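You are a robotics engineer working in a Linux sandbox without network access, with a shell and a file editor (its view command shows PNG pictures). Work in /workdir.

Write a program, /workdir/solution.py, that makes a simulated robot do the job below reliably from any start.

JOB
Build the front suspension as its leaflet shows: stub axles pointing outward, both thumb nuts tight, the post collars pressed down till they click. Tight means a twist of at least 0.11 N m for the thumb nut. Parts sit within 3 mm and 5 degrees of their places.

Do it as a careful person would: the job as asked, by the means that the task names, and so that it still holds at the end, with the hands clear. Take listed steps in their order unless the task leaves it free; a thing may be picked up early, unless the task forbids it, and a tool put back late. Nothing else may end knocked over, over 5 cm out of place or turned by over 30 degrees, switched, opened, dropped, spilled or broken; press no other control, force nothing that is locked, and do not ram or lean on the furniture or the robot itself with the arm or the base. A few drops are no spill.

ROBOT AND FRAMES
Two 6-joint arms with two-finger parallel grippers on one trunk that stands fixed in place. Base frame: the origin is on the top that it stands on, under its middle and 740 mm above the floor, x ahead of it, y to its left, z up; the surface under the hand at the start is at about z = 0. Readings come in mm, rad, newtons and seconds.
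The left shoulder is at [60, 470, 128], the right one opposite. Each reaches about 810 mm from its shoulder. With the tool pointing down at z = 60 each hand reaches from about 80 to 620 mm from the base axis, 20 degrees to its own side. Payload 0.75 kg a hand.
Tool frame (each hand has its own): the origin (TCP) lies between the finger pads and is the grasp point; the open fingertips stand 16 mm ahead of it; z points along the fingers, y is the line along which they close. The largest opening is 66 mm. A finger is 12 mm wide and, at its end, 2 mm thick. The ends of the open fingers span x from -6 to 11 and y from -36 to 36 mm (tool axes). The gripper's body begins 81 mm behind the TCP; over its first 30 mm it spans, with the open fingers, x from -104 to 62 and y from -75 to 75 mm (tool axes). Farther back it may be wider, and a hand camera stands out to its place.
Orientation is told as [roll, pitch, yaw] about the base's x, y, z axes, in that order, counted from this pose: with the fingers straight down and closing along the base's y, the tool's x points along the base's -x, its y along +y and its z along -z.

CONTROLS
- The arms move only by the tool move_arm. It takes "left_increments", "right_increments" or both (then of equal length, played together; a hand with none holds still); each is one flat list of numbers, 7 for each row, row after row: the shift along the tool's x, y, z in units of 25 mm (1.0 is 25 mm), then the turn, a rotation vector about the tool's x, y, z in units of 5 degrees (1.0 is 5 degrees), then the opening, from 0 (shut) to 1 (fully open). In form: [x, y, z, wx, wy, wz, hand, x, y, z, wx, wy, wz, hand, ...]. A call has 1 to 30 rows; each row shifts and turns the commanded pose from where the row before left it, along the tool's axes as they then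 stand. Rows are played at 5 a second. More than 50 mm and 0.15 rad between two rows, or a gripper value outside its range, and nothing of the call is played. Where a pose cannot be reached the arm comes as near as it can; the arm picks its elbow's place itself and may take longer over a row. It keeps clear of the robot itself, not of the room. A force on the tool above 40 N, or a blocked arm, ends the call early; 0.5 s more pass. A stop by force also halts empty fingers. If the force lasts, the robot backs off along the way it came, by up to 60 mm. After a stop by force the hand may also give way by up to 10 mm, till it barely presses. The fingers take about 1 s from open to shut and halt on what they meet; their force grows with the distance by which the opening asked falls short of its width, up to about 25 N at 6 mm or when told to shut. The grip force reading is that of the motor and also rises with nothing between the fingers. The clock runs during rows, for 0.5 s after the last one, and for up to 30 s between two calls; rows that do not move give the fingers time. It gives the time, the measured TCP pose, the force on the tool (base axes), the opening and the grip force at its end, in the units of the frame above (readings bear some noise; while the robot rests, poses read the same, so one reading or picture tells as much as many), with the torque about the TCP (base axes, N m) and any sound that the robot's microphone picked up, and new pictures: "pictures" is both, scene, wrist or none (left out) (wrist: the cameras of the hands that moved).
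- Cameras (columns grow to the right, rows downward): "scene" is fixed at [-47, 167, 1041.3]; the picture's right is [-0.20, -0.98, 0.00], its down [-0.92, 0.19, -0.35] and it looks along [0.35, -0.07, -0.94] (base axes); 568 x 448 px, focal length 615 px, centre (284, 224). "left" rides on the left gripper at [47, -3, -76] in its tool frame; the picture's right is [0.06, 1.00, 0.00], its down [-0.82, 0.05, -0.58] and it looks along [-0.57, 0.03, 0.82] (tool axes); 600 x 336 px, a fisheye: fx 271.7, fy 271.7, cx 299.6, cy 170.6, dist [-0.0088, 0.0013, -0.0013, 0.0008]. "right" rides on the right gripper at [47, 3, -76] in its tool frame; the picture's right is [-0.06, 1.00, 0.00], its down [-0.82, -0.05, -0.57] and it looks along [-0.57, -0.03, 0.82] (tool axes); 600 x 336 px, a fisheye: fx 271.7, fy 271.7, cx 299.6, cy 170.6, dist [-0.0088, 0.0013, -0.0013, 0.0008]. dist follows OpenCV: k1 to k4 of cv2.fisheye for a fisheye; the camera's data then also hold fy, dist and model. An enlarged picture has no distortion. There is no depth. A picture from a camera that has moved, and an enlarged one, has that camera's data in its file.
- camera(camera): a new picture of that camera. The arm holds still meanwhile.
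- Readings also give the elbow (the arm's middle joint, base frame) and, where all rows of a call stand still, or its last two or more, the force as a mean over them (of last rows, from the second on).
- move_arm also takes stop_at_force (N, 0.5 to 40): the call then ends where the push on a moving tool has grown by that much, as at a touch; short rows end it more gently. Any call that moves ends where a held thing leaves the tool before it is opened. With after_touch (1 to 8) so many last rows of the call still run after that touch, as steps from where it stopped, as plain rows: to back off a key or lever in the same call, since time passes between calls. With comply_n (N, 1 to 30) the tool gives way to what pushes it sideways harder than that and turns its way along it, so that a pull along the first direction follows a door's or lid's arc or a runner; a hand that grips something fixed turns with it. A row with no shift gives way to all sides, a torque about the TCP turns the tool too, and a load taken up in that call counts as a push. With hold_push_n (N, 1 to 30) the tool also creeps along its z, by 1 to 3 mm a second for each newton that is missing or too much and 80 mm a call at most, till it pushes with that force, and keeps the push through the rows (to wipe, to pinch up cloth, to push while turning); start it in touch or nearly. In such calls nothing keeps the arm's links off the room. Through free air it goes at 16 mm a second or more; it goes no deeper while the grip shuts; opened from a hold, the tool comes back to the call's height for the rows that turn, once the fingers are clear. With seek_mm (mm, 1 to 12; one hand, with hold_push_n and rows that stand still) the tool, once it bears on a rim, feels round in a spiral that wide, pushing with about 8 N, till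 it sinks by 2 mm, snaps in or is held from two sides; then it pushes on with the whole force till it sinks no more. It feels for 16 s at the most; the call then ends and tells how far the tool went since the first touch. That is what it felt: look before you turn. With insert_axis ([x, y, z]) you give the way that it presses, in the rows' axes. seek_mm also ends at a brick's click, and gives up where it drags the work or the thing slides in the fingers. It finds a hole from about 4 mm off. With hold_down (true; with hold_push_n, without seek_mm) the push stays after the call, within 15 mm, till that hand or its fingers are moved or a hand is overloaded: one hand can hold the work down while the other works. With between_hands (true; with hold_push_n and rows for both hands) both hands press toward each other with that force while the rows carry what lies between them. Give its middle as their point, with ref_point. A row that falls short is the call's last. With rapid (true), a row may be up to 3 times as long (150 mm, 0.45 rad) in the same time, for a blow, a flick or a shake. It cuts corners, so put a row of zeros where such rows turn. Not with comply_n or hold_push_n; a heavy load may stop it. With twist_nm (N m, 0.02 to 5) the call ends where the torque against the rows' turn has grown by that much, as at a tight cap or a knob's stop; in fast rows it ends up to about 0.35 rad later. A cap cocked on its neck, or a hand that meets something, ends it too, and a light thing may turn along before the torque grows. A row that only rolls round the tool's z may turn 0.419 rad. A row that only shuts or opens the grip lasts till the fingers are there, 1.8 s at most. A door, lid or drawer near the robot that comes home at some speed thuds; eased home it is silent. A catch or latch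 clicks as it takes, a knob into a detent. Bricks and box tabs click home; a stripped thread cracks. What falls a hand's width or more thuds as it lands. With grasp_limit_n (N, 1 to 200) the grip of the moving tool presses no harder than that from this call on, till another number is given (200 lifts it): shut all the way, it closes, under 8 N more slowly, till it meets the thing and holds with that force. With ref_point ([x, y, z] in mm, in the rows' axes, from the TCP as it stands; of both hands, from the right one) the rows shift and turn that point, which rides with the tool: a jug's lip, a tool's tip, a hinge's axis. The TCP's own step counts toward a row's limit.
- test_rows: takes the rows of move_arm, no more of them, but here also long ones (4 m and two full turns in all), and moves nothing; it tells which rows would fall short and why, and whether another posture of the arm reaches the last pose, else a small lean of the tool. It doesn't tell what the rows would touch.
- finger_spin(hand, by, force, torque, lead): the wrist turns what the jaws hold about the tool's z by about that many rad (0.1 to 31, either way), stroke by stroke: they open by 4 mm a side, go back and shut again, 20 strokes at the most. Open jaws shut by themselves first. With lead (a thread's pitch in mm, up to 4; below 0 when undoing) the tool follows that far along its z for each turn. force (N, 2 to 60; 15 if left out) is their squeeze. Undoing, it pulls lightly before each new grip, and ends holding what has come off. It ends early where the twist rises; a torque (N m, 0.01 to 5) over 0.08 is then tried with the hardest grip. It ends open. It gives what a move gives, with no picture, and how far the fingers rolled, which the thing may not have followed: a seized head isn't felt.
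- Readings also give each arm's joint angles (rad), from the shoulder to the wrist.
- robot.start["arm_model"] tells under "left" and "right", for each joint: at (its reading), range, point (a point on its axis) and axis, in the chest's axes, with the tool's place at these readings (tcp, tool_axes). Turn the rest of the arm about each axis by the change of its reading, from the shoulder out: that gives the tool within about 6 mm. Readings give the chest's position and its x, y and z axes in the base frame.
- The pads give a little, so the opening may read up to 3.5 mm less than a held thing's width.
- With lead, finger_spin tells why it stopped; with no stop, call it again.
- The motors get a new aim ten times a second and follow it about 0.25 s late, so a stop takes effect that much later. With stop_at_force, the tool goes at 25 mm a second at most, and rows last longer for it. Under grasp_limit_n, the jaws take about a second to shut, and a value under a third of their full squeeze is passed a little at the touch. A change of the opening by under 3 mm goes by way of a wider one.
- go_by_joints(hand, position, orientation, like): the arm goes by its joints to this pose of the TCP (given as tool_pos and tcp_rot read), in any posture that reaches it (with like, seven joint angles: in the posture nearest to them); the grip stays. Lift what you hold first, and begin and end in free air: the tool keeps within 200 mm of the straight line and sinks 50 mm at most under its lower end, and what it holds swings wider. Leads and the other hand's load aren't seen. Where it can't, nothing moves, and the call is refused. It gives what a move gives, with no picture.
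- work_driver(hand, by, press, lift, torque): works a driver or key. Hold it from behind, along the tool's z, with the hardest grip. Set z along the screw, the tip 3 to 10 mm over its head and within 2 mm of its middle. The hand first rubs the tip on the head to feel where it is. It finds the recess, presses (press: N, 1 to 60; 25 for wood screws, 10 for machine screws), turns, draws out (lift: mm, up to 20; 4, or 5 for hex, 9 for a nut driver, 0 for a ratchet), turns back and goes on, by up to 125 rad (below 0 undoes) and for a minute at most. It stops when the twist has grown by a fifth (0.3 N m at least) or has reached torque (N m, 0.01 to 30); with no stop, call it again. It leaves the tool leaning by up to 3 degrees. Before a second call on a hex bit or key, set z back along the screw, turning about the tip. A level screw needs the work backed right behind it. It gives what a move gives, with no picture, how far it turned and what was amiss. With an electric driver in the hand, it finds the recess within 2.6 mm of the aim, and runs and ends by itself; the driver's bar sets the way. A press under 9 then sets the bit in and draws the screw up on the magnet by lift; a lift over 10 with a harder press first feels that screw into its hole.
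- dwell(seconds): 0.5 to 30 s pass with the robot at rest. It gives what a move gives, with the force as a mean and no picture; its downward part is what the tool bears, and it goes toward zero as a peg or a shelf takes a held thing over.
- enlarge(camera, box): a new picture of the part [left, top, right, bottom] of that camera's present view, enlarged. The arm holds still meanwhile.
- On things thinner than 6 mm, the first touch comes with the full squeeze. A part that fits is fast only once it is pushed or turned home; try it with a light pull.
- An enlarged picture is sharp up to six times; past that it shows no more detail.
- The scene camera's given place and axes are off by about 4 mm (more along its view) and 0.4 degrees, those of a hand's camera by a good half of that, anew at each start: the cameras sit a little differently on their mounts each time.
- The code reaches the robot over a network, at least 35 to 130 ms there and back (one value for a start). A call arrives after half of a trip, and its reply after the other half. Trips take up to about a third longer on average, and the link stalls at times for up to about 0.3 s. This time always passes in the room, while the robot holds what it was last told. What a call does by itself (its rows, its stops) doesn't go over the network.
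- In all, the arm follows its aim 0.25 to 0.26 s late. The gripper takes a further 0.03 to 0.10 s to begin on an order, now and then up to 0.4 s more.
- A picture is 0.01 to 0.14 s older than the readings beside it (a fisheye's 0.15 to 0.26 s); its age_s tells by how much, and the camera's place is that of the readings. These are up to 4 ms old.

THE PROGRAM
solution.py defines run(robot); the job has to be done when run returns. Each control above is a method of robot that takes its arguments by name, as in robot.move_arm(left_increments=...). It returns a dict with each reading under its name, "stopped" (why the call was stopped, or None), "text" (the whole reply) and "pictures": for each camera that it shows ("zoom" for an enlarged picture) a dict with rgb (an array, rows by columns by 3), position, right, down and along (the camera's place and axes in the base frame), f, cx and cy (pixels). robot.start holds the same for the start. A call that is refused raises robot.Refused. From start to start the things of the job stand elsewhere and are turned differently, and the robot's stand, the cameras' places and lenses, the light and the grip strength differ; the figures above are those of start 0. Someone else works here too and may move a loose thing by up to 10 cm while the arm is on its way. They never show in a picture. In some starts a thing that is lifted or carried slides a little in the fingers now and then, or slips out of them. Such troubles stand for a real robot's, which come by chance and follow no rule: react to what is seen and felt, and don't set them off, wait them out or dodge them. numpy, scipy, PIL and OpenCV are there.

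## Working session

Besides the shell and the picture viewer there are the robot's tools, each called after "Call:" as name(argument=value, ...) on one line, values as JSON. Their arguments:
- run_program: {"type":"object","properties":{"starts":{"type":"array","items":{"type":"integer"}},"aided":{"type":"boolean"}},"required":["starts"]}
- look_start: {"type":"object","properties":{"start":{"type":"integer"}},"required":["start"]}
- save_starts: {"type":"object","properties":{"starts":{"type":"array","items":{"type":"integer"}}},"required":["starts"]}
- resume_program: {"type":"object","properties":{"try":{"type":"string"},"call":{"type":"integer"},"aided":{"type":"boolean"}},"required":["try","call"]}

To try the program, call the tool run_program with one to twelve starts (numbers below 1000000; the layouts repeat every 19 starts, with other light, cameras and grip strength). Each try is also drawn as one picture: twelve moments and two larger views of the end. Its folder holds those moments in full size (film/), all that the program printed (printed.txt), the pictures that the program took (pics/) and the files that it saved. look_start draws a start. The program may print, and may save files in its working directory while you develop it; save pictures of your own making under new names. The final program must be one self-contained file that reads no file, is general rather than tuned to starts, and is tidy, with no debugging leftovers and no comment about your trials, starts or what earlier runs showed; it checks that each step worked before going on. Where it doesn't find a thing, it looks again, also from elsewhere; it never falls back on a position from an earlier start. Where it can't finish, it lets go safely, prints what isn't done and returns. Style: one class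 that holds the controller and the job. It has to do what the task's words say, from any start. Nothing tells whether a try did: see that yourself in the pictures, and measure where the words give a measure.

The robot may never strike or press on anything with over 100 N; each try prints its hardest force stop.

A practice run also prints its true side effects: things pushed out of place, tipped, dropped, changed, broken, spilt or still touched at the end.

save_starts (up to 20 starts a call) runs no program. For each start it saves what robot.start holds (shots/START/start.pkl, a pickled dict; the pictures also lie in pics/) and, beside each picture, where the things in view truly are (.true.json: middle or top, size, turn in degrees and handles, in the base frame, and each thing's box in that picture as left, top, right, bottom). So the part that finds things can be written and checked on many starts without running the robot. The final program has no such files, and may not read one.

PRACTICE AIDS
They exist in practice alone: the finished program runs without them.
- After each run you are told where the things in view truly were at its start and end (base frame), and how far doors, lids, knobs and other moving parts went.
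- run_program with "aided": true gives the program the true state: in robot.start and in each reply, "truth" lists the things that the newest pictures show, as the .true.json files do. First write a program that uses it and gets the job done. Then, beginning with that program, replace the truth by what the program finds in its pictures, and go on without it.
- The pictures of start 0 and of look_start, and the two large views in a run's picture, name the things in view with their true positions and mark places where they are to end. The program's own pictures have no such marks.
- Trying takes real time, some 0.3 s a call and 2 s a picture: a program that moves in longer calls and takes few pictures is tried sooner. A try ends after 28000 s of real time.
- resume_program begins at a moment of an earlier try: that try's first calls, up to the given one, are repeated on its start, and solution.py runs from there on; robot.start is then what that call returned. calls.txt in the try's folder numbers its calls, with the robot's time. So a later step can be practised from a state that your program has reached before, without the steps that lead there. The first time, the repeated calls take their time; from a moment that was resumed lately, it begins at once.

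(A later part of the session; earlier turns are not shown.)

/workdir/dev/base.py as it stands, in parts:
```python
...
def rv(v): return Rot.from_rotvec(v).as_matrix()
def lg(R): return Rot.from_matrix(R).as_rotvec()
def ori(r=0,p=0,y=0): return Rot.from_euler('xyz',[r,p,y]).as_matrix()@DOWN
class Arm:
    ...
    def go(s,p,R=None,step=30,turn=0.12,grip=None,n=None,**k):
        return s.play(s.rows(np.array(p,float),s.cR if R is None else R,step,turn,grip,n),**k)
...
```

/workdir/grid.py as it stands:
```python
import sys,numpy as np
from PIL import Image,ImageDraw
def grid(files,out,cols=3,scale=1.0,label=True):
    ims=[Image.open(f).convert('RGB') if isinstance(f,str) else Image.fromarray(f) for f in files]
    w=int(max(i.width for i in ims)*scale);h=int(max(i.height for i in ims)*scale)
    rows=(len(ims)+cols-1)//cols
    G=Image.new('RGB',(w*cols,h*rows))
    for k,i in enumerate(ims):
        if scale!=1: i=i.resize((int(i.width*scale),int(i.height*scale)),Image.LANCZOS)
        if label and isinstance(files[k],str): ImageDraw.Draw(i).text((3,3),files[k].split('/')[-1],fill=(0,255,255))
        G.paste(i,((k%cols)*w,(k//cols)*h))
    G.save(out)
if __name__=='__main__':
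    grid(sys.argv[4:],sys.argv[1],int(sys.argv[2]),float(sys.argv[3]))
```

```bash
cd /workdir; d=$(ls -d runs/* | tail -1); ls $d $d/pics; cat $d/printed.txt
```

```text
runs/004_start0:
calls.txt
film
film.png
log.pkl
pics
printed.txt
solution.py

runs/004_start0/pics:
000_left.json
000_left.png
000_right.json
000_right.png
000_scene.json
000_scene.png
076_left.json
076_left.png
077_zoom.json
077_zoom.png
080_left.json
080_left.png
081_zoom.json
081_zoom.png
083_left.json
083_left.png
084_zoom.json
084_zoom.png
087_left.json
087_left.png
088_zoom.json
088_zoom.png
089_zoom.json
089_zoom.png
090_scene.json
090_scene.png
/workdir/runs/004_start0 2
R cmd [ 300. -400.  300.] err [ 2.8  2.1 -1.3] rot [0.343 0.287 0.286] q [ 0.283 -0.321  0.     1.669  0.009  1.799  0.278] f [7.8 2.5 5.3] 
go cmd [340.  90. 200.] err [1.4 2.2 9.4] rot [-0.688 -0.515 -0.118] q [0.93  0.391 0.    1.093 0.002 1.644 0.929] f [ 1.4 -1.7  5.5] 
still cmd [340.  90. 200.] err [1.1 2.1 8.6] rot [-0.688 -0.515 -0.118] q [0.93  0.391 0.    1.094 0.002 1.642 0.929] f [ 1.1 -1.6  4.9] 
still cmd [340.  90. 200.] err [1.1 2.1 8.3] rot [-0.631 -0.515 -0.117] q [0.93  0.391 0.    1.094 0.002 1.642 0.929] f [ 0.7 -0.7  4.8] 
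still cmd [340.  90. 200.] err [1.1 1.9 8. ] rot [-0.631 -0.4   -0.117] q [0.932 0.393 0.    1.094 0.002 1.642 0.929] f [ 1.3 -1.4  3.7] 
ax0 cmd [342.  90. 200.] err [-0.7  1.8  6.8] rot [-0.459 -0.286 -0.116] q [0.932 0.394 0.    1.094 0.002 1.642 0.929] f [-2.6  3.6  1.2] 
ax0 cmd [344.  90. 200.] err [-2.4  1.5  3.5] rot [-0.229 -0.114 -0.115] q [0.93  0.401 0.    1.094 0.002 1.642 0.929] f [-8.8 11.5 -4.9] 
ax0 cmd [346.  90. 200.] err [-2.4  1.7  3.3] rot [-0.229 -0.115 -0.   ] q [0.927 0.405 0.    1.091 0.002 1.642 0.927] f [-9.3 11.  -5.3] 
ax0 cmd [348.  90. 200.] err [-1.7  0.9  3.7] rot [-0.286 -0.229 -0.001] q [0.923 0.412 0.    1.077 0.002 1.646 0.923] f [-8.8 11.5 -6.9] 
ax0 cmd [350.  90. 200.] err [-2.5  0.7  3.5] rot [-0.401 -0.229 -0.001] q [0.922 0.415 0.    1.073 0.002 1.646 0.922] f [-9.  12.3 -6.9] 
ax0 cmd [348.  90. 200.] err [-0.5  0.8  3.8] rot [-0.286 -0.172 -0.   ] q [0.922 0.415 0.    1.072 0.002 1.648 0.922] f [-6.   7.9 -3.3] 
ax0 cmd [346.  90. 200.] err [1.  0.5 3.5] rot [-0.286 -0.172 -0.   ] q [0.922 0.415 0.    1.072 0.002 1.648 0.922] f [ 4.  -4.8  4.7] 
ax0 cmd [344.  90. 200.] err [1.7 0.3 2.1] rot [-0.115  0.    -0.115] q [0.925 0.415 0.    1.077 0.002 1.648 0.923] f [ 5.1 -5.4  4.8] 
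ax0 cmd [342.  90. 200.] err [ 2.   0.1 -0.2] rot [ 0.115  0.114 -0.115] q [0.929 0.415 0.    1.084 0.002 1.644 0.927] f [ 6.  -8.   5.9] 
ax0 cmd [340.  90. 200.] err [ 2.  -0.2 -3. ] rot [ 0.401  0.286 -0.116] q [0.932 0.415 0.    1.093 0.002 1.641 0.93 ] f [ 6.6 -8.5  5.6] 
ax0 cmd [338.  90. 200.] err [ 1.5 -0.5 -5.6] rot [ 0.688  0.63  -0.118] q [0.937 0.415 0.    1.103 0.002 1.639 0.935] f [  8.2 -10.4   4.1] 
ax0 cmd [336.  90. 200.] err [ 2.6 -0.4 -8. ] rot [ 0.802  0.688 -0.005] q [0.939 0.415 0.    1.11  0.002 1.635 0.937] f [  8.8 -10.5   5.4] 
ax0 cmd [334.  90. 200.] err [ 2.4 -1.1 -9.4] rot [ 0.974  0.802 -0.007] q [0.942 0.415 0.    1.115 0.002 1.634 0.942] f [  8.9 -12.4   4.6] 
ax0 cmd [332.  90. 200.] err [  2.8  -1.  -10.8] rot [ 1.203  0.917 -0.01 ] q [0.946 0.414 0.    1.122 0.002 1.632 0.944] f [  9.1 -13.1   5. ] 
ax0 cmd [330.  90. 200.] err [  2.9  -0.8 -11.1] rot [ 1.203  0.917 -0.01 ] q [0.948 0.408 0.    1.131 0.002 1.627 0.948] f [ 10.5 -12.5   3.5] 
ax0 cmd [332.  90. 200.] err [  0.8  -0.8 -11. ] rot [ 1.203  0.917 -0.01 ] q [0.949 0.408 0.    1.133 0.002 1.627 0.948] f [ 6.  -7.7  0.7] 
ax0 cmd [334.  90. 200.] err [ -0.9  -0.6 -10.8] rot [ 1.089  0.917 -0.009] q [0.948 0.408 0.    1.133 0.002 1.627 0.948] f [-0.9  1.4 -4.8] 
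ax0 cmd [336.  90. 200.] err [-0.6 -0.4 -8.8] rot [0.916 0.688 0.109] q [0.944 0.408 0.    1.126 0.002 1.627 0.944] f [-2.1  3.7 -6.7] 
ax0 cmd [338.  90. 200.] err [-1.8 -0.3 -7.9] rot [0.687 0.631 0.111] q [0.941 0.407 0.    1.122 0.002 1.628 0.942] f [-4.3  5.4 -6.1] 
ax0 cmd [340.  90. 200.] err [-1.2  0.  -4.4] rot [ 0.401  0.401 -0.001] q [0.937 0.407 0.    1.112 0.002 1.632 0.937] f [-5.9  6.1 -6.1] 
ax1 cmd [340.  92. 200.] err [-0.3 -1.3 -4. ] rot [ 0.401  0.286 -0.001] q [0.935 0.407 0.    1.112 0.002 1.632 0.935] f [ 0.3 -0.5 -1.8] 
ax1 cmd [340.  94. 200.] err [ 0.3 -2.6 -4.1] rot [ 0.401  0.401 -0.001] q [0.932 0.407 0.    1.112 0.002 1.632 0.932] f [ 6.7 -8.7  3.1] 
ax1 cmd [340.  96. 200.] err [ 0.3 -2.4 -7.3] rot [ 0.802  0.688 -0.005] q [0.93  0.407 0.    1.122 0.002 1.632 0.929] f [  8.7 -12.    4.8] 
ax1 cmd [340.  98. 200.] err [  0.6  -2.3 -10.6] rot [ 1.089  0.859 -0.008] q [0.927 0.407 0.    1.134 0.002 1.627 0.927] f [  9.1 -12.3   3.7] 
ax1 cmd [340. 100. 200.] err [  0.5  -3.3 -10.8] rot [ 1.089  0.859 -0.008] q [0.925 0.401 0.    1.141 0.002 1.623 0.925] f [  8.9 -13.6   4.6] 
ax1 cmd [340.  98. 200.] err [  0.5  -0.8 -10.7] rot [ 1.089  0.859 -0.008] q [0.925 0.4   0.    1.145 0.002 1.621 0.923] f [ 1.  -0.6 -2.4] 
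ax1 cmd [340.  96. 200.] err [ 0.9  0.5 -8.8] rot [ 0.802  0.688 -0.005] q [0.925 0.4   0.    1.138 0.002 1.623 0.923] f [-2.7  3.7 -5.7] 
ax1 cmd [340.  94. 200.] err [ 0.9  0.6 -5.4] rot [ 0.516  0.458 -0.117] q [0.929 0.4   0.    1.127 0.002 1.627 0.925] f [-5.2  7.1 -6.1] 
ax1 cmd [340.  92. 200.] err [ 0.5  1.1 -2.6] rot [ 0.229  0.286 -0.115] q [0.93  0.4   0.    1.119 0.002 1.63  0.929] f [-5.7  8.9 -6.8] 
ax1 cmd [340.  90. 200.] err [ 0.1  2.  -0.8] rot [ 0.     0.115 -0.115] q [0.932 0.4   0.    1.112 0.002 1.632 0.93 ] f [-6.1  9.4 -5.4] 
ax1 cmd [340.  88. 200.] err [0.1 1.9 3.1] rot [-0.401 -0.171 -0.115] q [0.935 0.4   0.    1.1   0.002 1.637 0.934] f [-8.2 12.8 -6.2] 
ax1 cmd [340.  86. 200.] err [-0.5  2.8  3.9] rot [-0.401 -0.171 -0.115] q [0.937 0.401 0.    1.093 0.002 1.641 0.935] f [-9.  11.9 -7.1] 
ax1 cmd [340.  84. 200.] err [0.3 2.1 4.2] rot [-0.401 -0.172 -0.001] q [0.939 0.414 0.    1.075 0.002 1.648 0.939] f [-8.3 11.7 -6.6] 
ax1 cmd [340.  82. 200.] err [0.2 2.1 3.7] rot [-0.401 -0.172 -0.001] q [0.942 0.421 0.    1.065 0.002 1.649 0.941] f [-8.2 12.9 -6.8] 
ax1 cmd [340.  80. 200.] err [0.6 2.  3.4] rot [-0.401 -0.172 -0.001] q [0.944 0.428 0.    1.052 0.002 1.655 0.942] f [-7.7 12.1 -7.1] 
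ax1 cmd [340.  82. 200.] err [ 0.6 -0.1  3.3] rot [-0.401 -0.172 -0.001] q [0.944 0.428 0.    1.052 0.002 1.655 0.942] f [ 3.1 -3.9  3.3] 
ax1 cmd [340.  84. 200.] err [-0.1 -1.1  0.9] rot [0.    0.115 0.   ] q [0.944 0.428 0.    1.061 0.002 1.653 0.942] f [ 4.6 -7.   5.6] 
ax1 cmd [340.  86. 200.] err [ 0.2 -1.4 -2.2] rot [0.172 0.287 0.114] q [0.941 0.428 0.    1.072 0.002 1.649 0.942] f [ 5.6 -9.3  4.8] 
ax1 cmd [340.  88. 200.] err [-0.1 -2.3 -5.4] rot [0.572 0.516 0.112] q [0.941 0.428 0.    1.082 0.002 1.644 0.941] f [  6.8 -10.9   4.8] 
ax1 cmd [340.  90. 200.] err [-0.2 -2.7 -8.7] rot [ 0.917  0.802 -0.006] q [0.939 0.428 0.    1.094 0.002 1.641 0.939] f [  9.2 -12.    4.2] 
ax2 cmd [340.  90. 202.] err [  0.1  -2.1 -11.1] rot [ 1.031  0.802 -0.007] q [0.937 0.428 0.    1.096 0.002 1.641 0.937] f [ 1.1 -2.4 -4.1] 
ax2 cmd [340.  90. 204.] err [ -0.1  -1.1 -12.3] rot [ 1.089  0.859 -0.008] q [0.937 0.426 0.    1.094 0.002 1.646 0.935] f [-1.7  2.  -6.4] 
ax2 cmd [340.  90. 206.] err [ -0.2  -1.2 -12.6] rot [ 1.089  0.859 -0.008] q [0.937 0.426 0.    1.089 0.002 1.653 0.935] f [-2.2  1.  -6.2] 
ax2 cmd [340.  90. 208.] err [ -0.3  -0.8 -11.7] rot [ 1.089  0.859 -0.008] q [0.935 0.426 0.    1.08  0.002 1.662 0.935] f [-1.7  2.8 -6.8] 
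ax2 cmd [340.  90. 210.] err [ -0.4  -0.5 -11.6] rot [ 1.089  0.859 -0.008] q [0.935 0.426 0.    1.073 0.002 1.667 0.935] f [-2.2  2.7 -6.4] 
ax2 cmd [340.  90. 208.] err [-0.4 -0.6 -9.2] rot [ 1.089  0.859 -0.008] q [0.935 0.426 0.    1.073 0.002 1.667 0.935] f [ 0.9 -2.6 -1.6] 
ax2 cmd [340.  90. 206.] err [ 0.1 -1.2 -7.2] rot [ 0.917  0.802 -0.006] q [0.935 0.424 0.    1.073 0.002 1.663 0.935] f [ 5.4 -7.3  3.7] 
ax2 cmd [340.  90. 204.] err [ 0.7 -2.  -5.9] rot [ 0.688  0.573 -0.003] q [0.935 0.424 0.    1.077 0.002 1.656 0.935] f [  8.2 -10.7   4.8] 
ax2 cmd [340.  90. 202.] err [ 0.7 -2.1 -5.7] rot [ 0.573  0.573 -0.003] q [0.935 0.424 0.    1.082 0.002 1.649 0.935] f [  8.5 -11.5   5.3] 
ax2 cmd [340.  90. 200.] err [ 0.5 -1.9 -6.9] rot [0.802 0.688 0.052] q [0.935 0.424 0.    1.093 0.002 1.642 0.935] f [  8.4 -12.3   4.7] 
ax2 cmd [340.  90. 198.] err [ 0.6 -1.8 -6.3] rot [0.687 0.688 0.11 ] q [0.935 0.424 0.    1.1   0.002 1.637 0.935] f [  7.9 -11.6   4.8] 
ax2 cmd [340.  90. 196.] err [ 0.9 -1.8 -6.3] rot [0.687 0.574 0.111] q [0.935 0.424 0.    1.107 0.002 1.628 0.935] f [  8.7 -11.4   4.1] 
ax2 cmd [340.  90. 194.] err [ 0.4 -1.4 -7.9] rot [0.801 0.688 0.11 ] q [0.935 0.422 0.    1.119 0.002 1.62  0.935] f [  9.3 -12.3   4.7] 
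ax2 cmd [340.  90. 192.] err [ 1.  -1.8 -6.6] rot [0.687 0.574 0.111] q [0.935 0.422 0.    1.122 0.002 1.613 0.935] f [  7.9 -12.1   3.9] 
ax2 cmd [340.  90. 190.] err [ 0.6 -1.5 -7.5] rot [0.801 0.746 0.109] q [0.935 0.422 0.    1.131 0.002 1.606 0.935] f [  8.7 -11.2   3.7] 
ax2 cmd [340.  90. 192.] err [ 0.6 -1.4 -9.5] rot [0.801 0.746 0.109] q [0.935 0.422 0.    1.133 0.002 1.606 0.935] f [ 0.6 -0.8 -2.8] 
ax2 cmd [340.  90. 194.] err [  0.1  -0.4 -10.9] rot [0.973 0.803 0.108] q [0.935 0.422 0.    1.131 0.002 1.613 0.935] f [-2.8  3.5 -5.6] 
ax2 cmd [340.  90. 196.] err [ -0.1  -0.5 -11.5] rot [0.973 0.86  0.107] q [0.935 0.421 0.    1.127 0.002 1.618 0.935] f [-2.8  3.6 -6.8] 
ax2 cmd [340.  90. 198.] err [ -0.1  -0.5 -10.7] rot [0.973 0.86  0.107] q [0.935 0.421 0.    1.119 0.002 1.625 0.935] f [-1.7  3.2 -5.4] 
ax2 cmd [340.  90. 200.] err [ -0.2  -0.2 -10.8] rot [0.973 0.803 0.108] q [0.935 0.421 0.    1.112 0.002 1.632 0.935] f [-2.7  3.4 -5.7] 
t 46.06178402900696
 cmd [350.  90. 200.] err [-1.3  1.2  1.5] rot [-0.172  0.     0.   ] q [0.92  0.421 0.    1.072 0.002 1.648 0.92 ] f [-8.2 10.2 -6. ] 
2.61 times; it has an f, cx and cy of its own {'position': array([301.5,  88.6, 278.7]), 'right': array([-0.062,  0.998, -0.004]), 'down': array([0.816, 0.053, 0.576]), 'along': array([ 0.575,  0.032, -0.818]), 'f': 710.3, 'cx': 298.6, 'cy': 520.2, 'age_s': 0.206, 'rgb': (600, 600, 3)}
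 cmd [350.  90. 160.] err [ 0.  -0.1  5.4] rot [-0.401 -0.229 -0.001] q [0.918 0.421 0.    1.19  0.002 1.524 0.918] f [ 3.8 -3.7  4.7] 
2.61 times; it has an f, cx and cy of its own {'position': array([302.5,  87.7, 241.1]), 'right': array([-0.062,  0.998, -0.006]), 'down': array([0.815, 0.054, 0.577]), 'along': array([ 0.576,  0.03 , -0.817]), 'f': 710.3, 'cx': 298.6, 'cy': 520.2, 'age_s': 0.19, 'rgb': (600, 600, 3)}
 cmd [350.  90. 130.] err [ 0.2 -0.2  8.8] rot [-0.687 -0.402  0.112] q [0.918 0.424 0.    1.274 0.002 1.428 0.918] f [ 0.7 -2.6  3.7] 
2.61 times; it has an f, cx and cy of its own {'position': array([301.9,  88.4, 213.5]), 'right': array([-0.062,  0.998, -0.011]), 'down': array([0.813, 0.057, 0.579]), 'along': array([ 0.579,  0.027, -0.815]), 'f': 710.3, 'cx': 298.6, 'cy': 520.2, 'age_s': 0.201, 'rgb': (600, 600, 3)}
t 10.89526629447937
 cmd [350.  90. 130.] err [-0.3  0.6  5.2] rot [-0.515 -0.287  0.113] q [0.918 0.426 0.    1.286 0.002 1.421 0.918] f [0.1 0.7 2.1] 
time_s: 59.3
left_tool_pos: [349.7, 90.6, 135.2]
left_tcp_rot: [-0.009, -0.005, 0.002]
left_force: [0.1, 0.7, 2.1]
left_mean force: [1.05, -1.53, 3.2]
left_torque: [0.16, 0.03, 0.02]
left_grip_width: 12.8
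left_gripper_force: 0.1
left_joint angles: [0.918, 0.426, 0.0, 1.286, 0.002, 1.421, 0.918]
left_elbow: [168.0, 329.0, 376.9]
right_tool_pos: [299.5, -400.5, 299.5]
right_tcp_rot: [0.012, 0.002, 0.001]
right_force: [0.8, 0.8, 0.9]
right_mean force: [0.94, 0.13, 0.58]
right_torque: [0.0, 0.0, -0.02]
right_grip_width: 66.0
right_gripper_force: 0.1
right_joint angles: [0.272, -0.337, 0.0, 1.677, 0.012, 1.801, 0.274]
right_elbow: [18.9, -482.1, 431.0]
left joints allow a turn about the tool's z of: [3.84, -2.094]
chest position: [0.0, 0.1, 128.1]
chest axes: [[1.0, 0.0, 0.0], [0.0, 1.0, 0.0], [0.0, 0.0, 1.0]]
0.98 times; it has an f, cx and cy of its own {'position': array([301.8,  88.7, 211.1]), 'right': array([-0.062,  0.998, -0.01 ]), 'down': array([0.814, 0.056, 0.578]), 'along': array([ 0.578,  0.028, -0.816]), 'f': 267.4, 'cx': 298.8, 'cy': 305.5, 'age_s': 0.197, 'rgb': (600, 600, 3)}
```

```bash
cd /workdir; d=runs/004_start0/pics; python3 grid.py tmp/a.png 3 1 $d/076_left.png $d/083_left.png $d/087_left.png $d/084_zoom.png $d/088_zoom.png $d/089_zoom.png; cat $d/088_zoom.json; cat $d/087_left.json; python3 -c "
import pickle
L=pickle.load(open('runs/004_start0/log.pkl','rb'))
print(L[5][2])"
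```

```text
{"position": [301.8, 88.7, 211.1], "right": [-0.0622, 0.998, -0.0099], "down": [0.8138, 0.0564, 0.5784], "along": [0.5778, 0.0279, -0.8157], "f": 762.6, "cx": 298.6, "cy": 314.2, "age_s": 0.198}{"position": [301.8, 88.7, 211.1], "right": [-0.0622, 0.998, -0.0099], "down": [0.8137, 0.0564, 0.5784], "along": [0.5778, 0.0279, -0.8157], "f": 271.7, "cx": 299.6, "cy": 170.6, "fy": 271.7, "dist": [-0.0088, 0.0013, -0.0013, 0.0008], "model": "fisheye", "age_s": 0.198}{'stopped': None, 'time_s': 7.5, 'left_tool_pos': [341.6, 91.5, 203.5], 'left_tcp_rot': [-0.004, -0.002, -0.002], 'left_force': [-8.8, 11.5, -4.9], 'left_torque': [0.02, -0.06, 0.03], 'left_grip_width': 66.0, 'left_gripper_force': 0.2, 'left_joint angles': [0.93, 0.401, 0.0, 1.094, 0.002, 1.642, 0.929], 'left_elbow': [162.9, 331.9, 381.1], 'right_tool_pos': [301.0, -399.9, 298.4], 'right_tcp_rot': [0.011, 0.009, 0.004], 'right_force': [5.7, 3.5, 5.1], 'right_torque': [-0.1, 0.1, -0.03], 'right_grip_width': 66.0, 'right_gripper_force': 0.0, 'right_joint angles': [0.274, -0.328, 0.0, 1.674, 0.012, 1.801, 0.272], 'right_elbow': [21.1, -481.1, 431.0], "left joints allow a turn about the tool's z of": [3.84, -2.094], 'chest position': [0.0, 0.1, 128.1], 'chest axes': [[1.0, 0.0, 0.0], [0.0, 1.0, 0.0], [0.0, 0.0, 1.0]]}
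```

View /workdir/tmp/a.png

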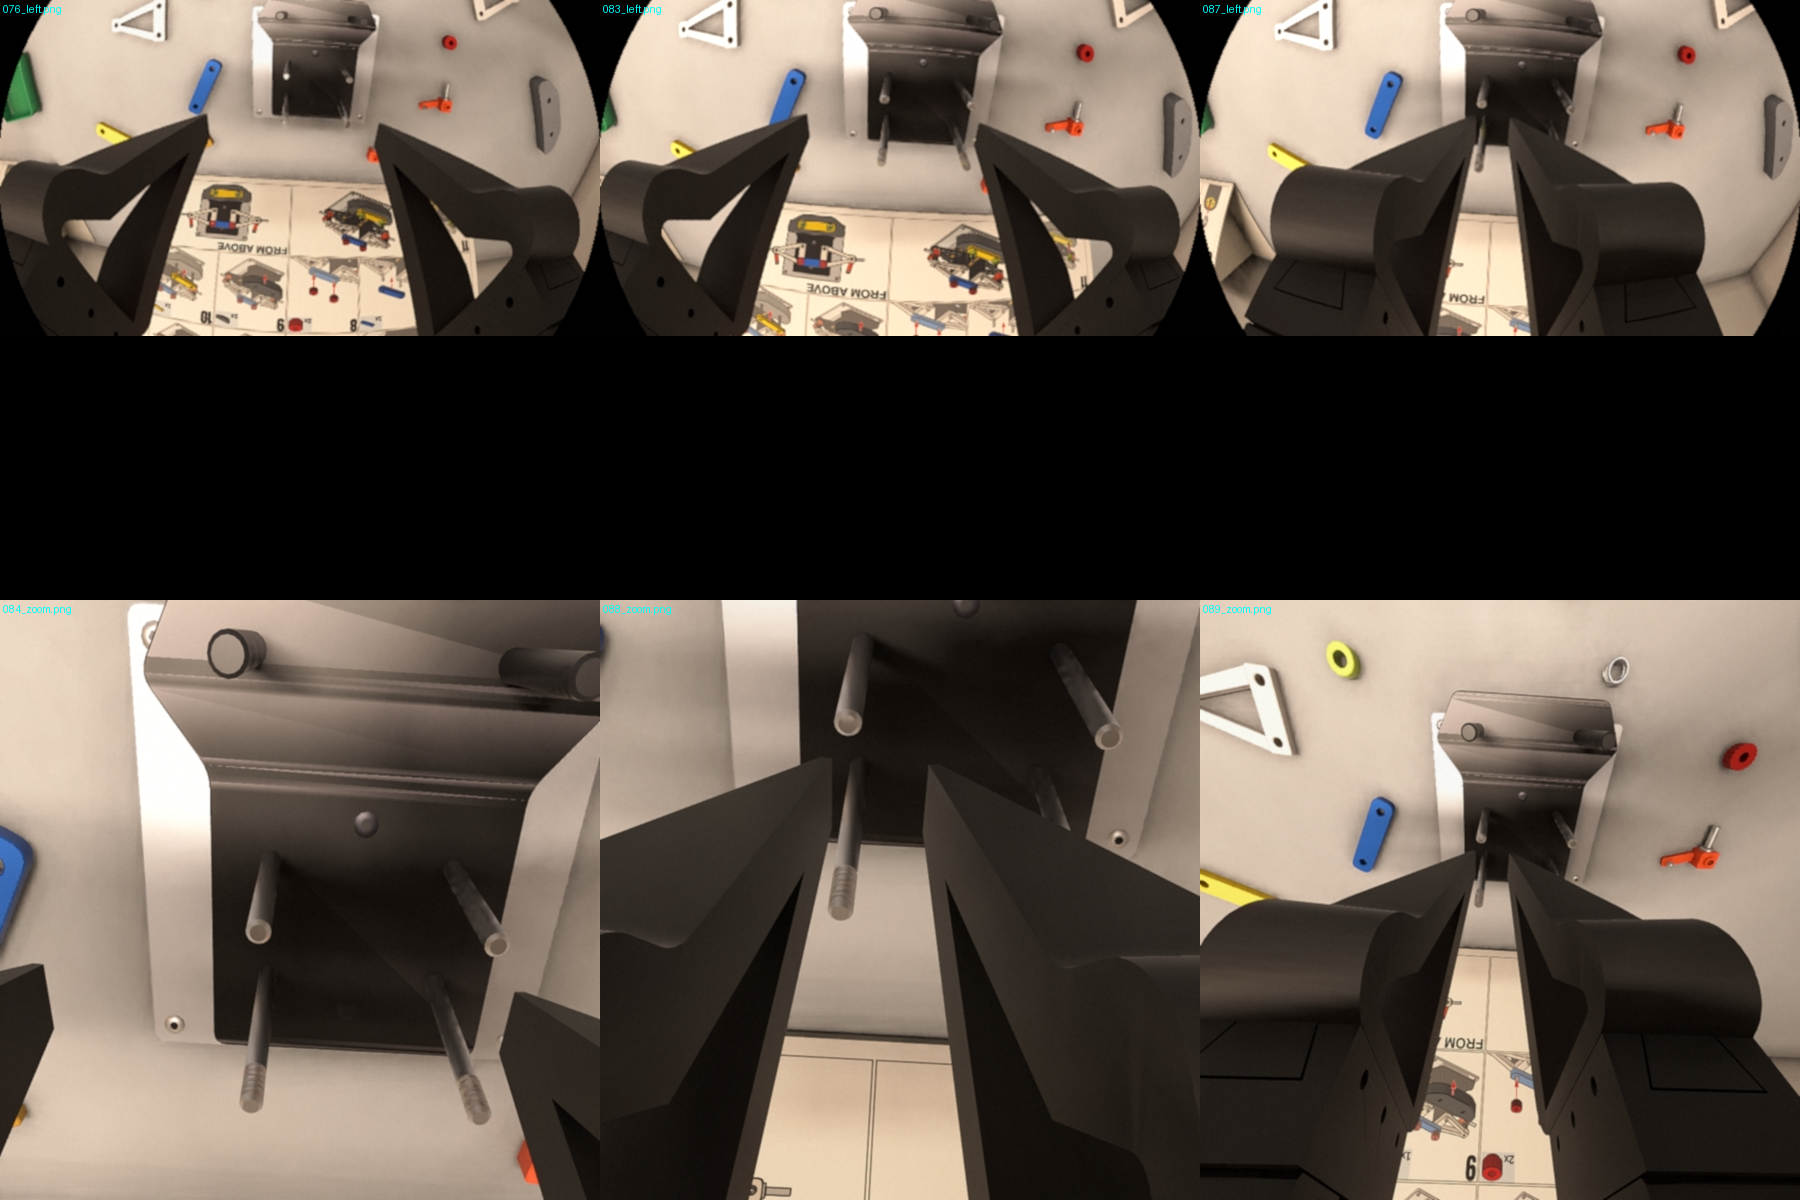

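```bash
cd /workdir; cat > dev/kin.py <<'E'
J=[0,1,3,4,5,6]
class Kin:
    def __init__(s,start,side):
        m=start['arm_model'][side]
        s.q0=np.array(m['at'])[J]; s.lim=np.array(m['range'])[J]
        c=np.array(start['chest position']); c=np.array([0,0,128.])
        s.pt=np.array(m['point'])[J]+c; s.ax=np.array(m['axis'])[J]; s.ax/=np.linalg.norm(s.ax,axis=1)[:,None]
        s.tcp=np.array(m['tcp'])+c; u,_,v=np.linalg.svd(np.array(m['tool_axes']).T); s.R0=u@v
    def fk(s,q,jac=False):
        R=np.eye(3);t=np.zeros(3);A=[];P=[]
        for a,p,d in zip(s.ax,s.pt,q-s.q0):
            A.append(R@a);P.append(R@p+t)
            r=rv(a*d); t=t+R@(p-r@p); R=R@r
        p=R@s.tcp+t
        if jac:
            A=np.array(A); return p,R@s.R0,np.vstack([np.cross(A,p-np.array(P)).T,A.T])
        return p,R@s.R0
    def ik(s,p,R,q):
        q=np.array(q,float)
        for i in range(30):
            a,B,Jm=s.fk(q,True); e=np.r_[p-a,lg(R@B.T)]
            d=np.linalg.solve(Jm,e); q+=d*min(1,0.3/max(1e-9,abs(d).max()))
            if abs(d).max()<1e-7:break
        return q
E
cat dev/base.py dev/kin.py > devlib.py; python3 - <<'E'
from devlib import *
st=pickle.load(open('shots/0/start.pkl','rb'))
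K=Kin(st,'left')
L=pickle.load(open('runs/004_start0/log.pkl','rb'))
np.set_printoptions(precision=1,suppress=True,linewidth=200,floatmode='fixed',sign=' ')
for cp,cR,r in L:
    qr=np.array(r['left_joint angles'])[J]
    qc=K.ik(cp,cR,qr); qm=K.ik(np.array(r['left_tool_pos']),ori(*r['left_tcp_rot']),qr)
    print(qc*1e3,'m-c',(qm-qc)*1e3,'r-m',(qr-qm)*1e3, np.array(r['left_elbow']))
E
```

```text
[  935.5   404.0  1102.4     0.6  1635.7   934.7] m-c [ -5.2 -13.4 -10.4  -0.0   8.7  -7.2] r-m [-0.3  0.3  1.0  1.4 -0.4  1.5] [ 161.1  333.9  383.1]
[  935.5   404.0  1102.4     0.6  1635.7   934.7] m-c [ -4.5 -14.1  -6.6  -0.0   5.6  -6.6] r-m [-0.9  1.0 -1.8  1.4  0.7  0.9] [ 161.1  333.9  383.1]
[  935.5   404.0  1102.4     0.6  1635.7   934.7] m-c [ -4.3 -13.5  -6.5  -0.6   5.8  -6.4] r-m [-1.2  0.5 -1.9  2.0  0.5  0.7] [ 161.1  333.9  383.1]
[  935.5   404.0  1102.4     0.6  1635.7   934.7] m-c [ -4.7 -11.9  -7.9   1.0   6.9  -6.6] r-m [ 1.2  0.9 -0.5  0.4 -0.6  1.0] [ 161.1  333.9  383.1]
[  932.1   409.0  1094.6     0.6  1638.6   931.3] m-c [ -1.4 -13.5  -1.5   0.8   5.5  -3.4] r-m [ 1.4 -1.5  0.9  0.6 -2.1  1.1] [ 162.0  333.0  382.0]
[  928.7   414.0  1086.7     0.6  1641.5   927.9] m-c [  1.8 -13.6   9.8   0.8  -0.6  -0.1] r-m [-0.5  0.7 -2.5  0.6  1.1  1.2] [ 162.9  331.9  381.1]
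[  925.3   419.0  1078.6     0.6  1644.5   924.5] m-c [  1.6 -14.4  11.8   0.8  -1.8   1.6] r-m [ 0.1  0.4  0.5  0.6 -0.7  0.8] [ 163.9  332.1  380.1]
[  922.0   424.1  1070.5     0.6  1647.5   921.2] m-c [  1.8 -11.6   6.0  -0.2  -0.9   1.8] r-m [-0.7 -0.6  0.5  1.5 -0.6  0.0] [ 165.0  331.1  379.0]
[  918.6   429.3  1062.3     0.6  1650.6   917.9] m-c [  2.8 -14.4  11.3   1.1  -4.8   2.9] r-m [ 0.5  0.1 -0.5  0.3  0.3  1.2] [ 166.1  329.9  377.8]
[  922.0   424.1  1070.5     0.6  1647.5   921.2] m-c [-0.4 -7.6 -0.6  0.6  2.4 -0.4] r-m [ 0.5 -1.5  2.1  0.7 -1.9  1.2] [ 166.1  329.9  377.8]
[  925.3   419.0  1078.6     0.6  1644.5   924.5] m-c [-2.6 -2.9 -7.1  0.6  4.2 -2.5] r-m [-0.7 -1.1  0.5  0.7 -0.6 -0.0] [ 166.1  329.9  377.8]
[  928.7   414.0  1086.7     0.6  1641.5   927.9] m-c [ -3.8   2.6 -11.2   1.2   7.0  -5.7] r-m [ 0.1 -1.6  1.5  0.2 -0.4  0.7] [ 166.1  329.9  377.8]
[  932.1   409.0  1094.6     0.6  1638.6   931.3] m-c [ -3.7   7.0 -10.3   0.4   6.2  -5.6] r-m [ 0.6 -0.9 -0.2  1.0 -0.8  1.4] [ 165.1  328.8  378.0]
[  935.5   404.0  1102.4     0.6  1635.7   934.7] m-c [-3.1 12.0 -8.9 -0.2  5.5 -5.1] r-m [-0.4 -1.0 -0.5  1.5 -0.2  0.4] [ 165.1  328.8  378.0]
[  938.9   399.1  1110.1     0.6  1632.9   938.1] m-c [-2.7 17.4 -8.7  1.7  7.5 -4.6] r-m [ 0.8 -1.5  1.6 -0.4 -1.4  1.5] [ 163.7  328.1  378.2]
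[  942.3   394.3  1117.7     0.6  1630.1   941.5] m-c [-4.6 21.0 -6.3  1.4  3.7 -4.6] r-m [ 1.2 -0.3 -1.4 -0.0  1.2  0.0] [ 163.7  328.1  378.2]
[  945.8   389.5  1125.2     0.6  1627.4   945.0] m-c [-3.3 25.5 -8.6  1.3  5.1 -3.4] r-m [-0.4 -0.0 -1.5  0.0  1.5  0.4] [ 163.0  328.0  377.9]
[  949.2   384.8  1132.6     0.6  1624.7   948.5] m-c [ -3.9  29.5 -10.1   0.7   7.0  -4.0] r-m [ 0.7 -0.2 -0.5  0.7  0.3 -0.4] [ 163.0  328.0  379.0]
[  952.7   380.1  1139.9     0.6  1622.1   952.0] m-c [-4.4 28.9 -8.1  0.8  5.6 -4.5] r-m [-0.3 -1.0 -0.8  0.6 -0.7  0.6] [ 161.0  329.0  380.0]
[  949.2   384.8  1132.6     0.6  1624.7   948.5] m-c [-0.7 24.0 -0.8  0.8  3.1 -0.9] r-m [ 0.5 -0.8  1.2  0.6 -0.9  0.4] [ 161.0  329.0  380.0]
[  945.8   389.5  1125.2     0.6  1627.4   945.0] m-c [ 1.5 18.0  7.9  1.9 -1.2  1.4] r-m [ 0.7  0.5 -0.1 -0.5  0.8  1.6] [ 161.0  329.0  380.0]
[  942.3   394.3  1117.7     0.6  1630.1   941.5] m-c [ 1.4 14.5  6.7  0.4 -1.2  3.3] r-m [ 0.3 -0.8  1.6  1.0 -1.9 -0.8] [ 162.0  329.2  380.2]
[  938.9   399.1  1110.1     0.6  1632.9   938.1] m-c [ 2.7  8.2 13.5  1.9 -5.5  4.7] r-m [-0.6 -0.4 -1.6 -0.5  0.7 -0.8] [ 162.2  330.1  380.0]
[  935.5   404.0  1102.4     0.6  1635.7   934.7] m-c [ 1.4  4.1  8.3  1.5 -2.6  1.5] r-m [ 0.1 -1.1  1.3 -0.1 -1.1  0.8] [ 162.8  330.1  379.8]
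[  932.9   397.4  1112.8     0.6  1631.9   932.2] m-c [ 2.2  9.7 -1.9 -0.1  0.8  2.2] r-m [-0.1 -0.1  1.1  1.5 -0.7  0.6] [ 162.8  330.1  379.8]
[  930.4   390.8  1123.1     0.6  1628.2   929.6] m-c [  2.2  16.4 -12.0   1.5   5.4   2.2] r-m [-0.6 -0.2  0.9 -0.1 -1.6  0.1] [ 163.0  330.9  380.1]
[  927.8   384.3  1133.3     0.6  1624.5   927.1] m-c [  2.0  22.1 -10.2   1.3   6.5   2.0] r-m [ 0.1  0.6 -1.1  0.1  1.0 -0.1] [ 164.0  330.9  380.0]
[  925.3   377.8  1143.4     0.6  1620.9   924.5] m-c [ 1.7 26.7 -6.2  0.6  3.7  1.6] r-m [ 0.1  2.5 -3.2  0.8  2.4  0.9] [ 164.0  330.9  380.0]
[  922.7   371.5  1153.3     0.6  1617.4   921.9] m-c [ 3.2 29.6 -9.9  0.6  4.6  3.1] r-m [-0.8 -0.0 -2.3  0.8  1.0  0.1] [ 164.1  332.2  380.9]
[  925.3   377.8  1143.4     0.6  1620.9   924.5] m-c [-0.1 21.6  2.2  0.6  0.5 -0.2] r-m [-0.2  0.6 -0.5  0.8 -0.4 -1.3] [ 163.1  333.0  380.9]
[  927.8   384.3  1133.3     0.6  1624.5   927.1] m-c [-2.7 13.9  7.7  1.2 -3.2 -2.7] r-m [-0.2  1.8 -3.0  0.2  1.7 -1.3] [ 163.1  333.0  380.9]
[  930.4   390.8  1123.1     0.6  1628.2   929.6] m-c [-2.7  8.9  4.1  1.0 -1.0 -4.7] r-m [ 1.3  0.3 -0.2  0.4 -0.2  0.1] [ 163.1  333.0  380.9]
[  932.9   397.4  1112.8     0.6  1631.9   932.2] m-c [-2.9  2.1  5.4  1.6 -1.3 -4.9] r-m [-0.0  0.5  0.7 -0.2 -0.6  1.7] [ 163.1  333.0  380.9]
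[  935.5   404.0  1102.4     0.6  1635.7   934.7] m-c [-3.4 -5.6 11.5  1.6 -4.7 -5.3] r-m [-0.1  1.6 -1.9 -0.2  1.0  0.6] [ 161.9  332.2  381.1]
[  938.0   410.7  1091.8     0.6  1639.6   937.2] m-c [ -3.3 -11.4   7.6   1.8  -3.6  -5.2] r-m [ 0.3  0.7  0.6 -0.4  1.1  2.0] [ 161.9  332.2  381.1]
[  940.5   417.5  1081.1     0.6  1643.5   939.7] m-c [ -3.4 -15.7  11.8   1.7  -3.5  -5.3] r-m [-0.1 -0.8  0.1 -0.4  1.0  0.6] [ 162.2  331.0  380.9]
[  942.9   424.3  1070.2     0.6  1647.6   942.2] m-c [ -3.8 -11.3   4.0   1.7  -0.1  -3.7] r-m [-0.1  1.0  0.9 -0.4  0.5  0.5] [ 163.2  329.1  379.1]
[  945.4   431.3  1059.1     0.6  1651.7   944.6] m-c [ -3.6 -11.8   6.5   1.7  -2.1  -3.5] r-m [ 0.2  1.5 -0.6 -0.3 -0.6 -0.1] [ 164.0  327.1  378.0]
[  947.8   438.2  1047.9     0.6  1655.9   947.1] m-c [ -4.2 -10.6   5.6   1.7  -2.5  -4.0] r-m [ 0.3  0.4 -1.6 -0.3  1.5 -1.0] [ 165.1  324.9  376.0]
[  945.4   431.3  1059.1     0.6  1651.7   944.6] m-c [-1.6 -3.3 -5.7  1.7  1.6 -1.5] r-m [ 0.2  0.1 -1.4 -0.3  1.7 -1.2] [ 165.1  324.9  376.0]
[  942.9   424.3  1070.2     0.6  1647.6   942.2] m-c [  0.8   4.9 -10.8   1.6   7.1   1.0] r-m [ 0.2 -1.2  1.6 -0.3 -1.7 -1.1] [ 165.1  324.9  376.0]
[  940.5   417.5  1081.1     0.6  1643.5   939.7] m-c [ 0.4  9.1 -7.2  2.3  3.4  2.6] r-m [ 0.1  1.4 -1.9 -0.9  2.0 -0.3] [ 165.0  326.0  375.9]
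[  938.0   410.7  1091.8     0.6  1639.6   937.2] m-c [ 2.4 17.3 -9.4  1.4  5.5  4.5] r-m [ 0.6 -0.0 -0.4 -0.1 -1.1 -0.7] [ 165.0  326.0  375.9]
[  935.5   404.0  1102.4     0.6  1635.7   934.7] m-c [ 2.9 24.1 -9.0  1.8  6.1  2.9] r-m [ 0.6 -0.1  0.6 -0.5 -0.8  1.4] [ 165.9  326.1  375.9]
[  935.5   404.6  1094.8     0.6  1642.7   934.7] m-c [ 2.2 23.5 -0.1  0.6 -0.7  2.1] r-m [-0.6 -0.1  1.3  0.7 -1.1  0.2] [ 165.9  326.1  375.9]
[  935.5   405.2  1087.1     0.6  1649.8   934.7] m-c [ 1.2 20.4  9.0  0.8 -5.2  1.1] r-m [ 0.3  0.4 -2.1  0.5  1.4 -0.8] [ 166.1  325.9  377.0]
[  935.5   405.9  1079.3     0.6  1656.8   934.7] m-c [ 1.5 20.1 10.4  0.8 -6.3  1.4] r-m [ 0.0 -0.0 -0.7  0.5  2.5 -1.1] [ 166.1  325.9  377.0]
[  935.5   406.7  1071.5     0.6  1664.0   934.7] m-c [ 1.2 18.5 10.0  0.8 -4.3  1.1] r-m [-1.6  0.8 -1.4  0.5  2.3 -0.8] [ 166.1  325.9  377.0]
[  935.5   407.5  1063.5     0.6  1671.1   934.7] m-c [ 1.0 17.0 12.0  0.8 -4.8  0.9] r-m [-1.4  1.5 -2.5  0.5  0.7 -0.6] [ 165.8  327.0  376.8]
[  935.5   406.7  1071.5     0.6  1664.0   934.7] m-c [  1.1  18.3   1.9   0.8   4.0   1.0] r-m [-1.5  1.1 -0.4  0.5 -0.9 -0.7] [ 165.8  327.0  376.8]
[  935.5   405.9  1079.3     0.6  1656.8   934.7] m-c [ 0.6 19.8 -7.2  1.8  8.6  0.6] r-m [-1.0 -1.7  0.8 -0.4 -2.4 -0.3] [ 165.0  327.2  376.9]
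[  935.5   405.2  1087.1     0.6  1649.8   934.7] m-c [  0.9  19.8 -11.6   0.9   7.4   0.9] r-m [-1.4 -1.0  1.5  0.4 -1.1 -0.6] [ 165.0  327.2  376.9]
[  935.5   404.6  1094.8     0.6  1642.7   934.7] m-c [  0.5  18.9 -10.8   2.1   5.9   0.6] r-m [-1.0  0.5 -2.0 -0.8  0.4 -0.3] [ 165.0  327.2  376.9]
[  935.5   404.0  1102.4     0.6  1635.7   934.7] m-c [  0.9  21.2 -10.4   1.4   7.6   2.0] r-m [-1.4 -1.2  1.1 -0.0 -1.3 -1.6] [ 165.0  327.2  376.9]
[  935.5   403.5  1109.8     0.6  1628.7   934.7] m-c [  0.1  20.0 -10.5   2.6   7.3   2.2] r-m [-0.6  0.5  0.6 -1.2  1.0 -1.9] [ 165.0  327.2  376.9]
[  935.5   403.1  1117.2     0.6  1621.8   934.7] m-c [  0.3  19.8 -10.2   1.0   6.0   2.3] r-m [-0.8  1.1  0.0  0.4  0.2 -2.0] [ 165.0  327.2  376.9]
[  935.5   402.7  1124.5     0.6  1614.9   934.7] m-c [ 0.5 19.4 -4.3  1.4  3.2  2.5] r-m [-0.9 -0.1 -1.2 -0.0  1.9 -2.1] [ 165.0  327.2  376.9]
[  935.5   402.4  1131.7     0.6  1608.0   934.7] m-c [ 0.1 20.2 -9.8  1.0  5.2  2.1] r-m [-0.6 -0.5  0.1  0.4 -0.3 -1.8] [ 165.0  327.2  376.9]
[  935.5   402.1  1138.8     0.6  1601.2   934.7] m-c [-0.1 21.0 -8.1  2.2  6.1  1.9] r-m [-0.4 -1.1  0.3 -0.8 -1.3 -1.6] [ 165.0  327.2  376.9]
[  935.5   402.4  1131.7     0.6  1608.0   934.7] m-c [-0.2 20.4 -0.4  2.2 -0.9  1.8] r-m [-0.3 -0.7  1.8 -0.8 -1.1 -1.5] [ 165.0  327.2  376.9]
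[  935.5   402.7  1124.5     0.6  1614.9   934.7] m-c [-0.2 18.1  7.9  1.2 -4.0  1.7] r-m [-0.3  1.3 -1.4  0.1  2.1 -1.4] [ 165.0  327.2  376.9]
[  935.5   403.1  1117.2     0.6  1621.8   934.7] m-c [-0.1 18.1  9.9  2.0 -5.4  1.9] r-m [-0.4 -0.2 -0.1 -0.7  1.6 -1.6] [ 165.0  328.0  377.0]
[  935.5   403.5  1109.8     0.6  1628.7   934.7] m-c [-0.1 18.0  7.4  2.0 -2.8  1.9] r-m [-0.4 -0.5  1.7 -0.7 -0.9 -1.6] [ 165.0  328.0  377.9]
[  935.5   404.0  1102.4     0.6  1635.7   934.7] m-c [ 0.1 16.0 10.8  1.2 -4.9  2.0] r-m [-0.5  0.9 -1.2  0.1  1.2 -1.7] [ 165.0  328.0  377.9]
[  918.6   429.3  1062.3     0.6  1650.6   917.9] m-c [-0.1 -8.9  9.3  1.8 -2.7  0.0] r-m [ 1.5  0.7  0.5 -0.5  0.1  2.1] [ 166.9  329.1  377.9]
[  918.6   427.3  1198.8     0.6  1516.0   917.8] m-c [-0.3 -6.9 -7.0  1.1  5.9 -0.4] r-m [-0.3  0.6 -1.8  0.3  2.1  0.6] [ 166.9  329.1  377.9]
[  918.6   438.9  1280.8     0.7  1422.4   917.7] m-c [ -0.8 -13.6  -7.8   1.7   7.6   0.9] r-m [ 0.2 -1.3  1.0 -0.4 -2.0 -0.7] [ 168.0  329.0  376.9]
[  918.6   438.9  1280.8     0.7  1422.4   917.7] m-c [ -1.1 -13.3   2.9   2.1  -0.6   0.5] r-m [ 0.5  0.4  1.3 -0.8 -0.8 -0.3] [ 168.0  329.0  376.9]
[  918.6   438.9  1280.8     0.7  1422.4   917.7] m-c [ -0.9 -12.6   2.8   1.5  -0.3   0.9] r-m [ 0.3 -0.3  2.4 -0.2 -1.1 -0.6] [ 168.0  329.0  376.9]
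```

```bash
cd /workdir; cat dev/base.py dev/kin.py > solution.py; cat >> solution.py <<'E'
def box_for(pic,P,half):
    d=np.array([pic['right'],pic['down'],pic['along']])@(np.array(P)-pic['position'])
    r=np.hypot(d[0],d[1]);th=np.arctan2(r,d[2]);u=pic['cx']+pic['f']*th*d[0]/r;v=pic['cy']+pic['f']*th*d[1]/r
    h=max(half/np.linalg.norm(d)*pic['f'],20)
    return [int(max(0,u-h)),int(max(0,v-h)),int(min(600,u+h)),int(min(336,v+h))]
def run(robot):
    t0=time.time()
    L=Arm(robot,'left');Rr=Arm(robot,'right');K=Kin(robot.start,'left')
    T=robot.start['truth']
    if abs(robot.start['left_tool_pos'][0]-333.8)<1:
        Rr.go([300,-400,300],ori())
        seen=set()
        for t in T:
            c=np.array(t['centre'])
            if t['name'] in seen or np.hypot(c[0]-60,c[1]-470)>545 : continue
            seen.add(t['name'])
            for yaw,off in ((0,22),(-1.5,22)):
                if c[0]>420 and yaw: continue
                R=ori(0,0,yaw)
                p=c+R@[-off,0,0];p[2]=max(t['foot_top_z'][1]+45,65)
                if t['name'].startswith('foam'):p[2]=110
                if np.hypot(c[0]-350,c[1]-110)<130: p[2]=125
                L.go([L.cp[0],L.cp[1],170]);L.go([p[0],p[1],170],R);L.go(p)
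                pic=robot.camera(camera='left')['pictures']['left']
                r=robot.enlarge(camera='left',box=box_for(pic,c,max(t['size'])*0.5+14))
                print(t['name'],r['text'])
    else:
        Rr.go([300,-400,300],ori())
        L.go([350,110,170],ori())
        q=K.ik(L.cp,L.cR,L.q[J])
        for j,st,n in ((0,1,14),(2,2,22),(3,2,12),(4,2,14),(1,3,22)):
            for sg in (1,-1):
                out=[]
                for i in range(n):
                    q[j]+=sg*st*1e-3
                    L.go(*K.fk(q)); qm=K.ik(L.p,L.R,q); out.append((qm-q)[j]*1e3)
                print(j,sg*st,np.round(out,1))
        pickle.dump(L.log,open('log.pkl','wb'))
    print('wall',t0,time.time())
E
```

```text
(no output)
```

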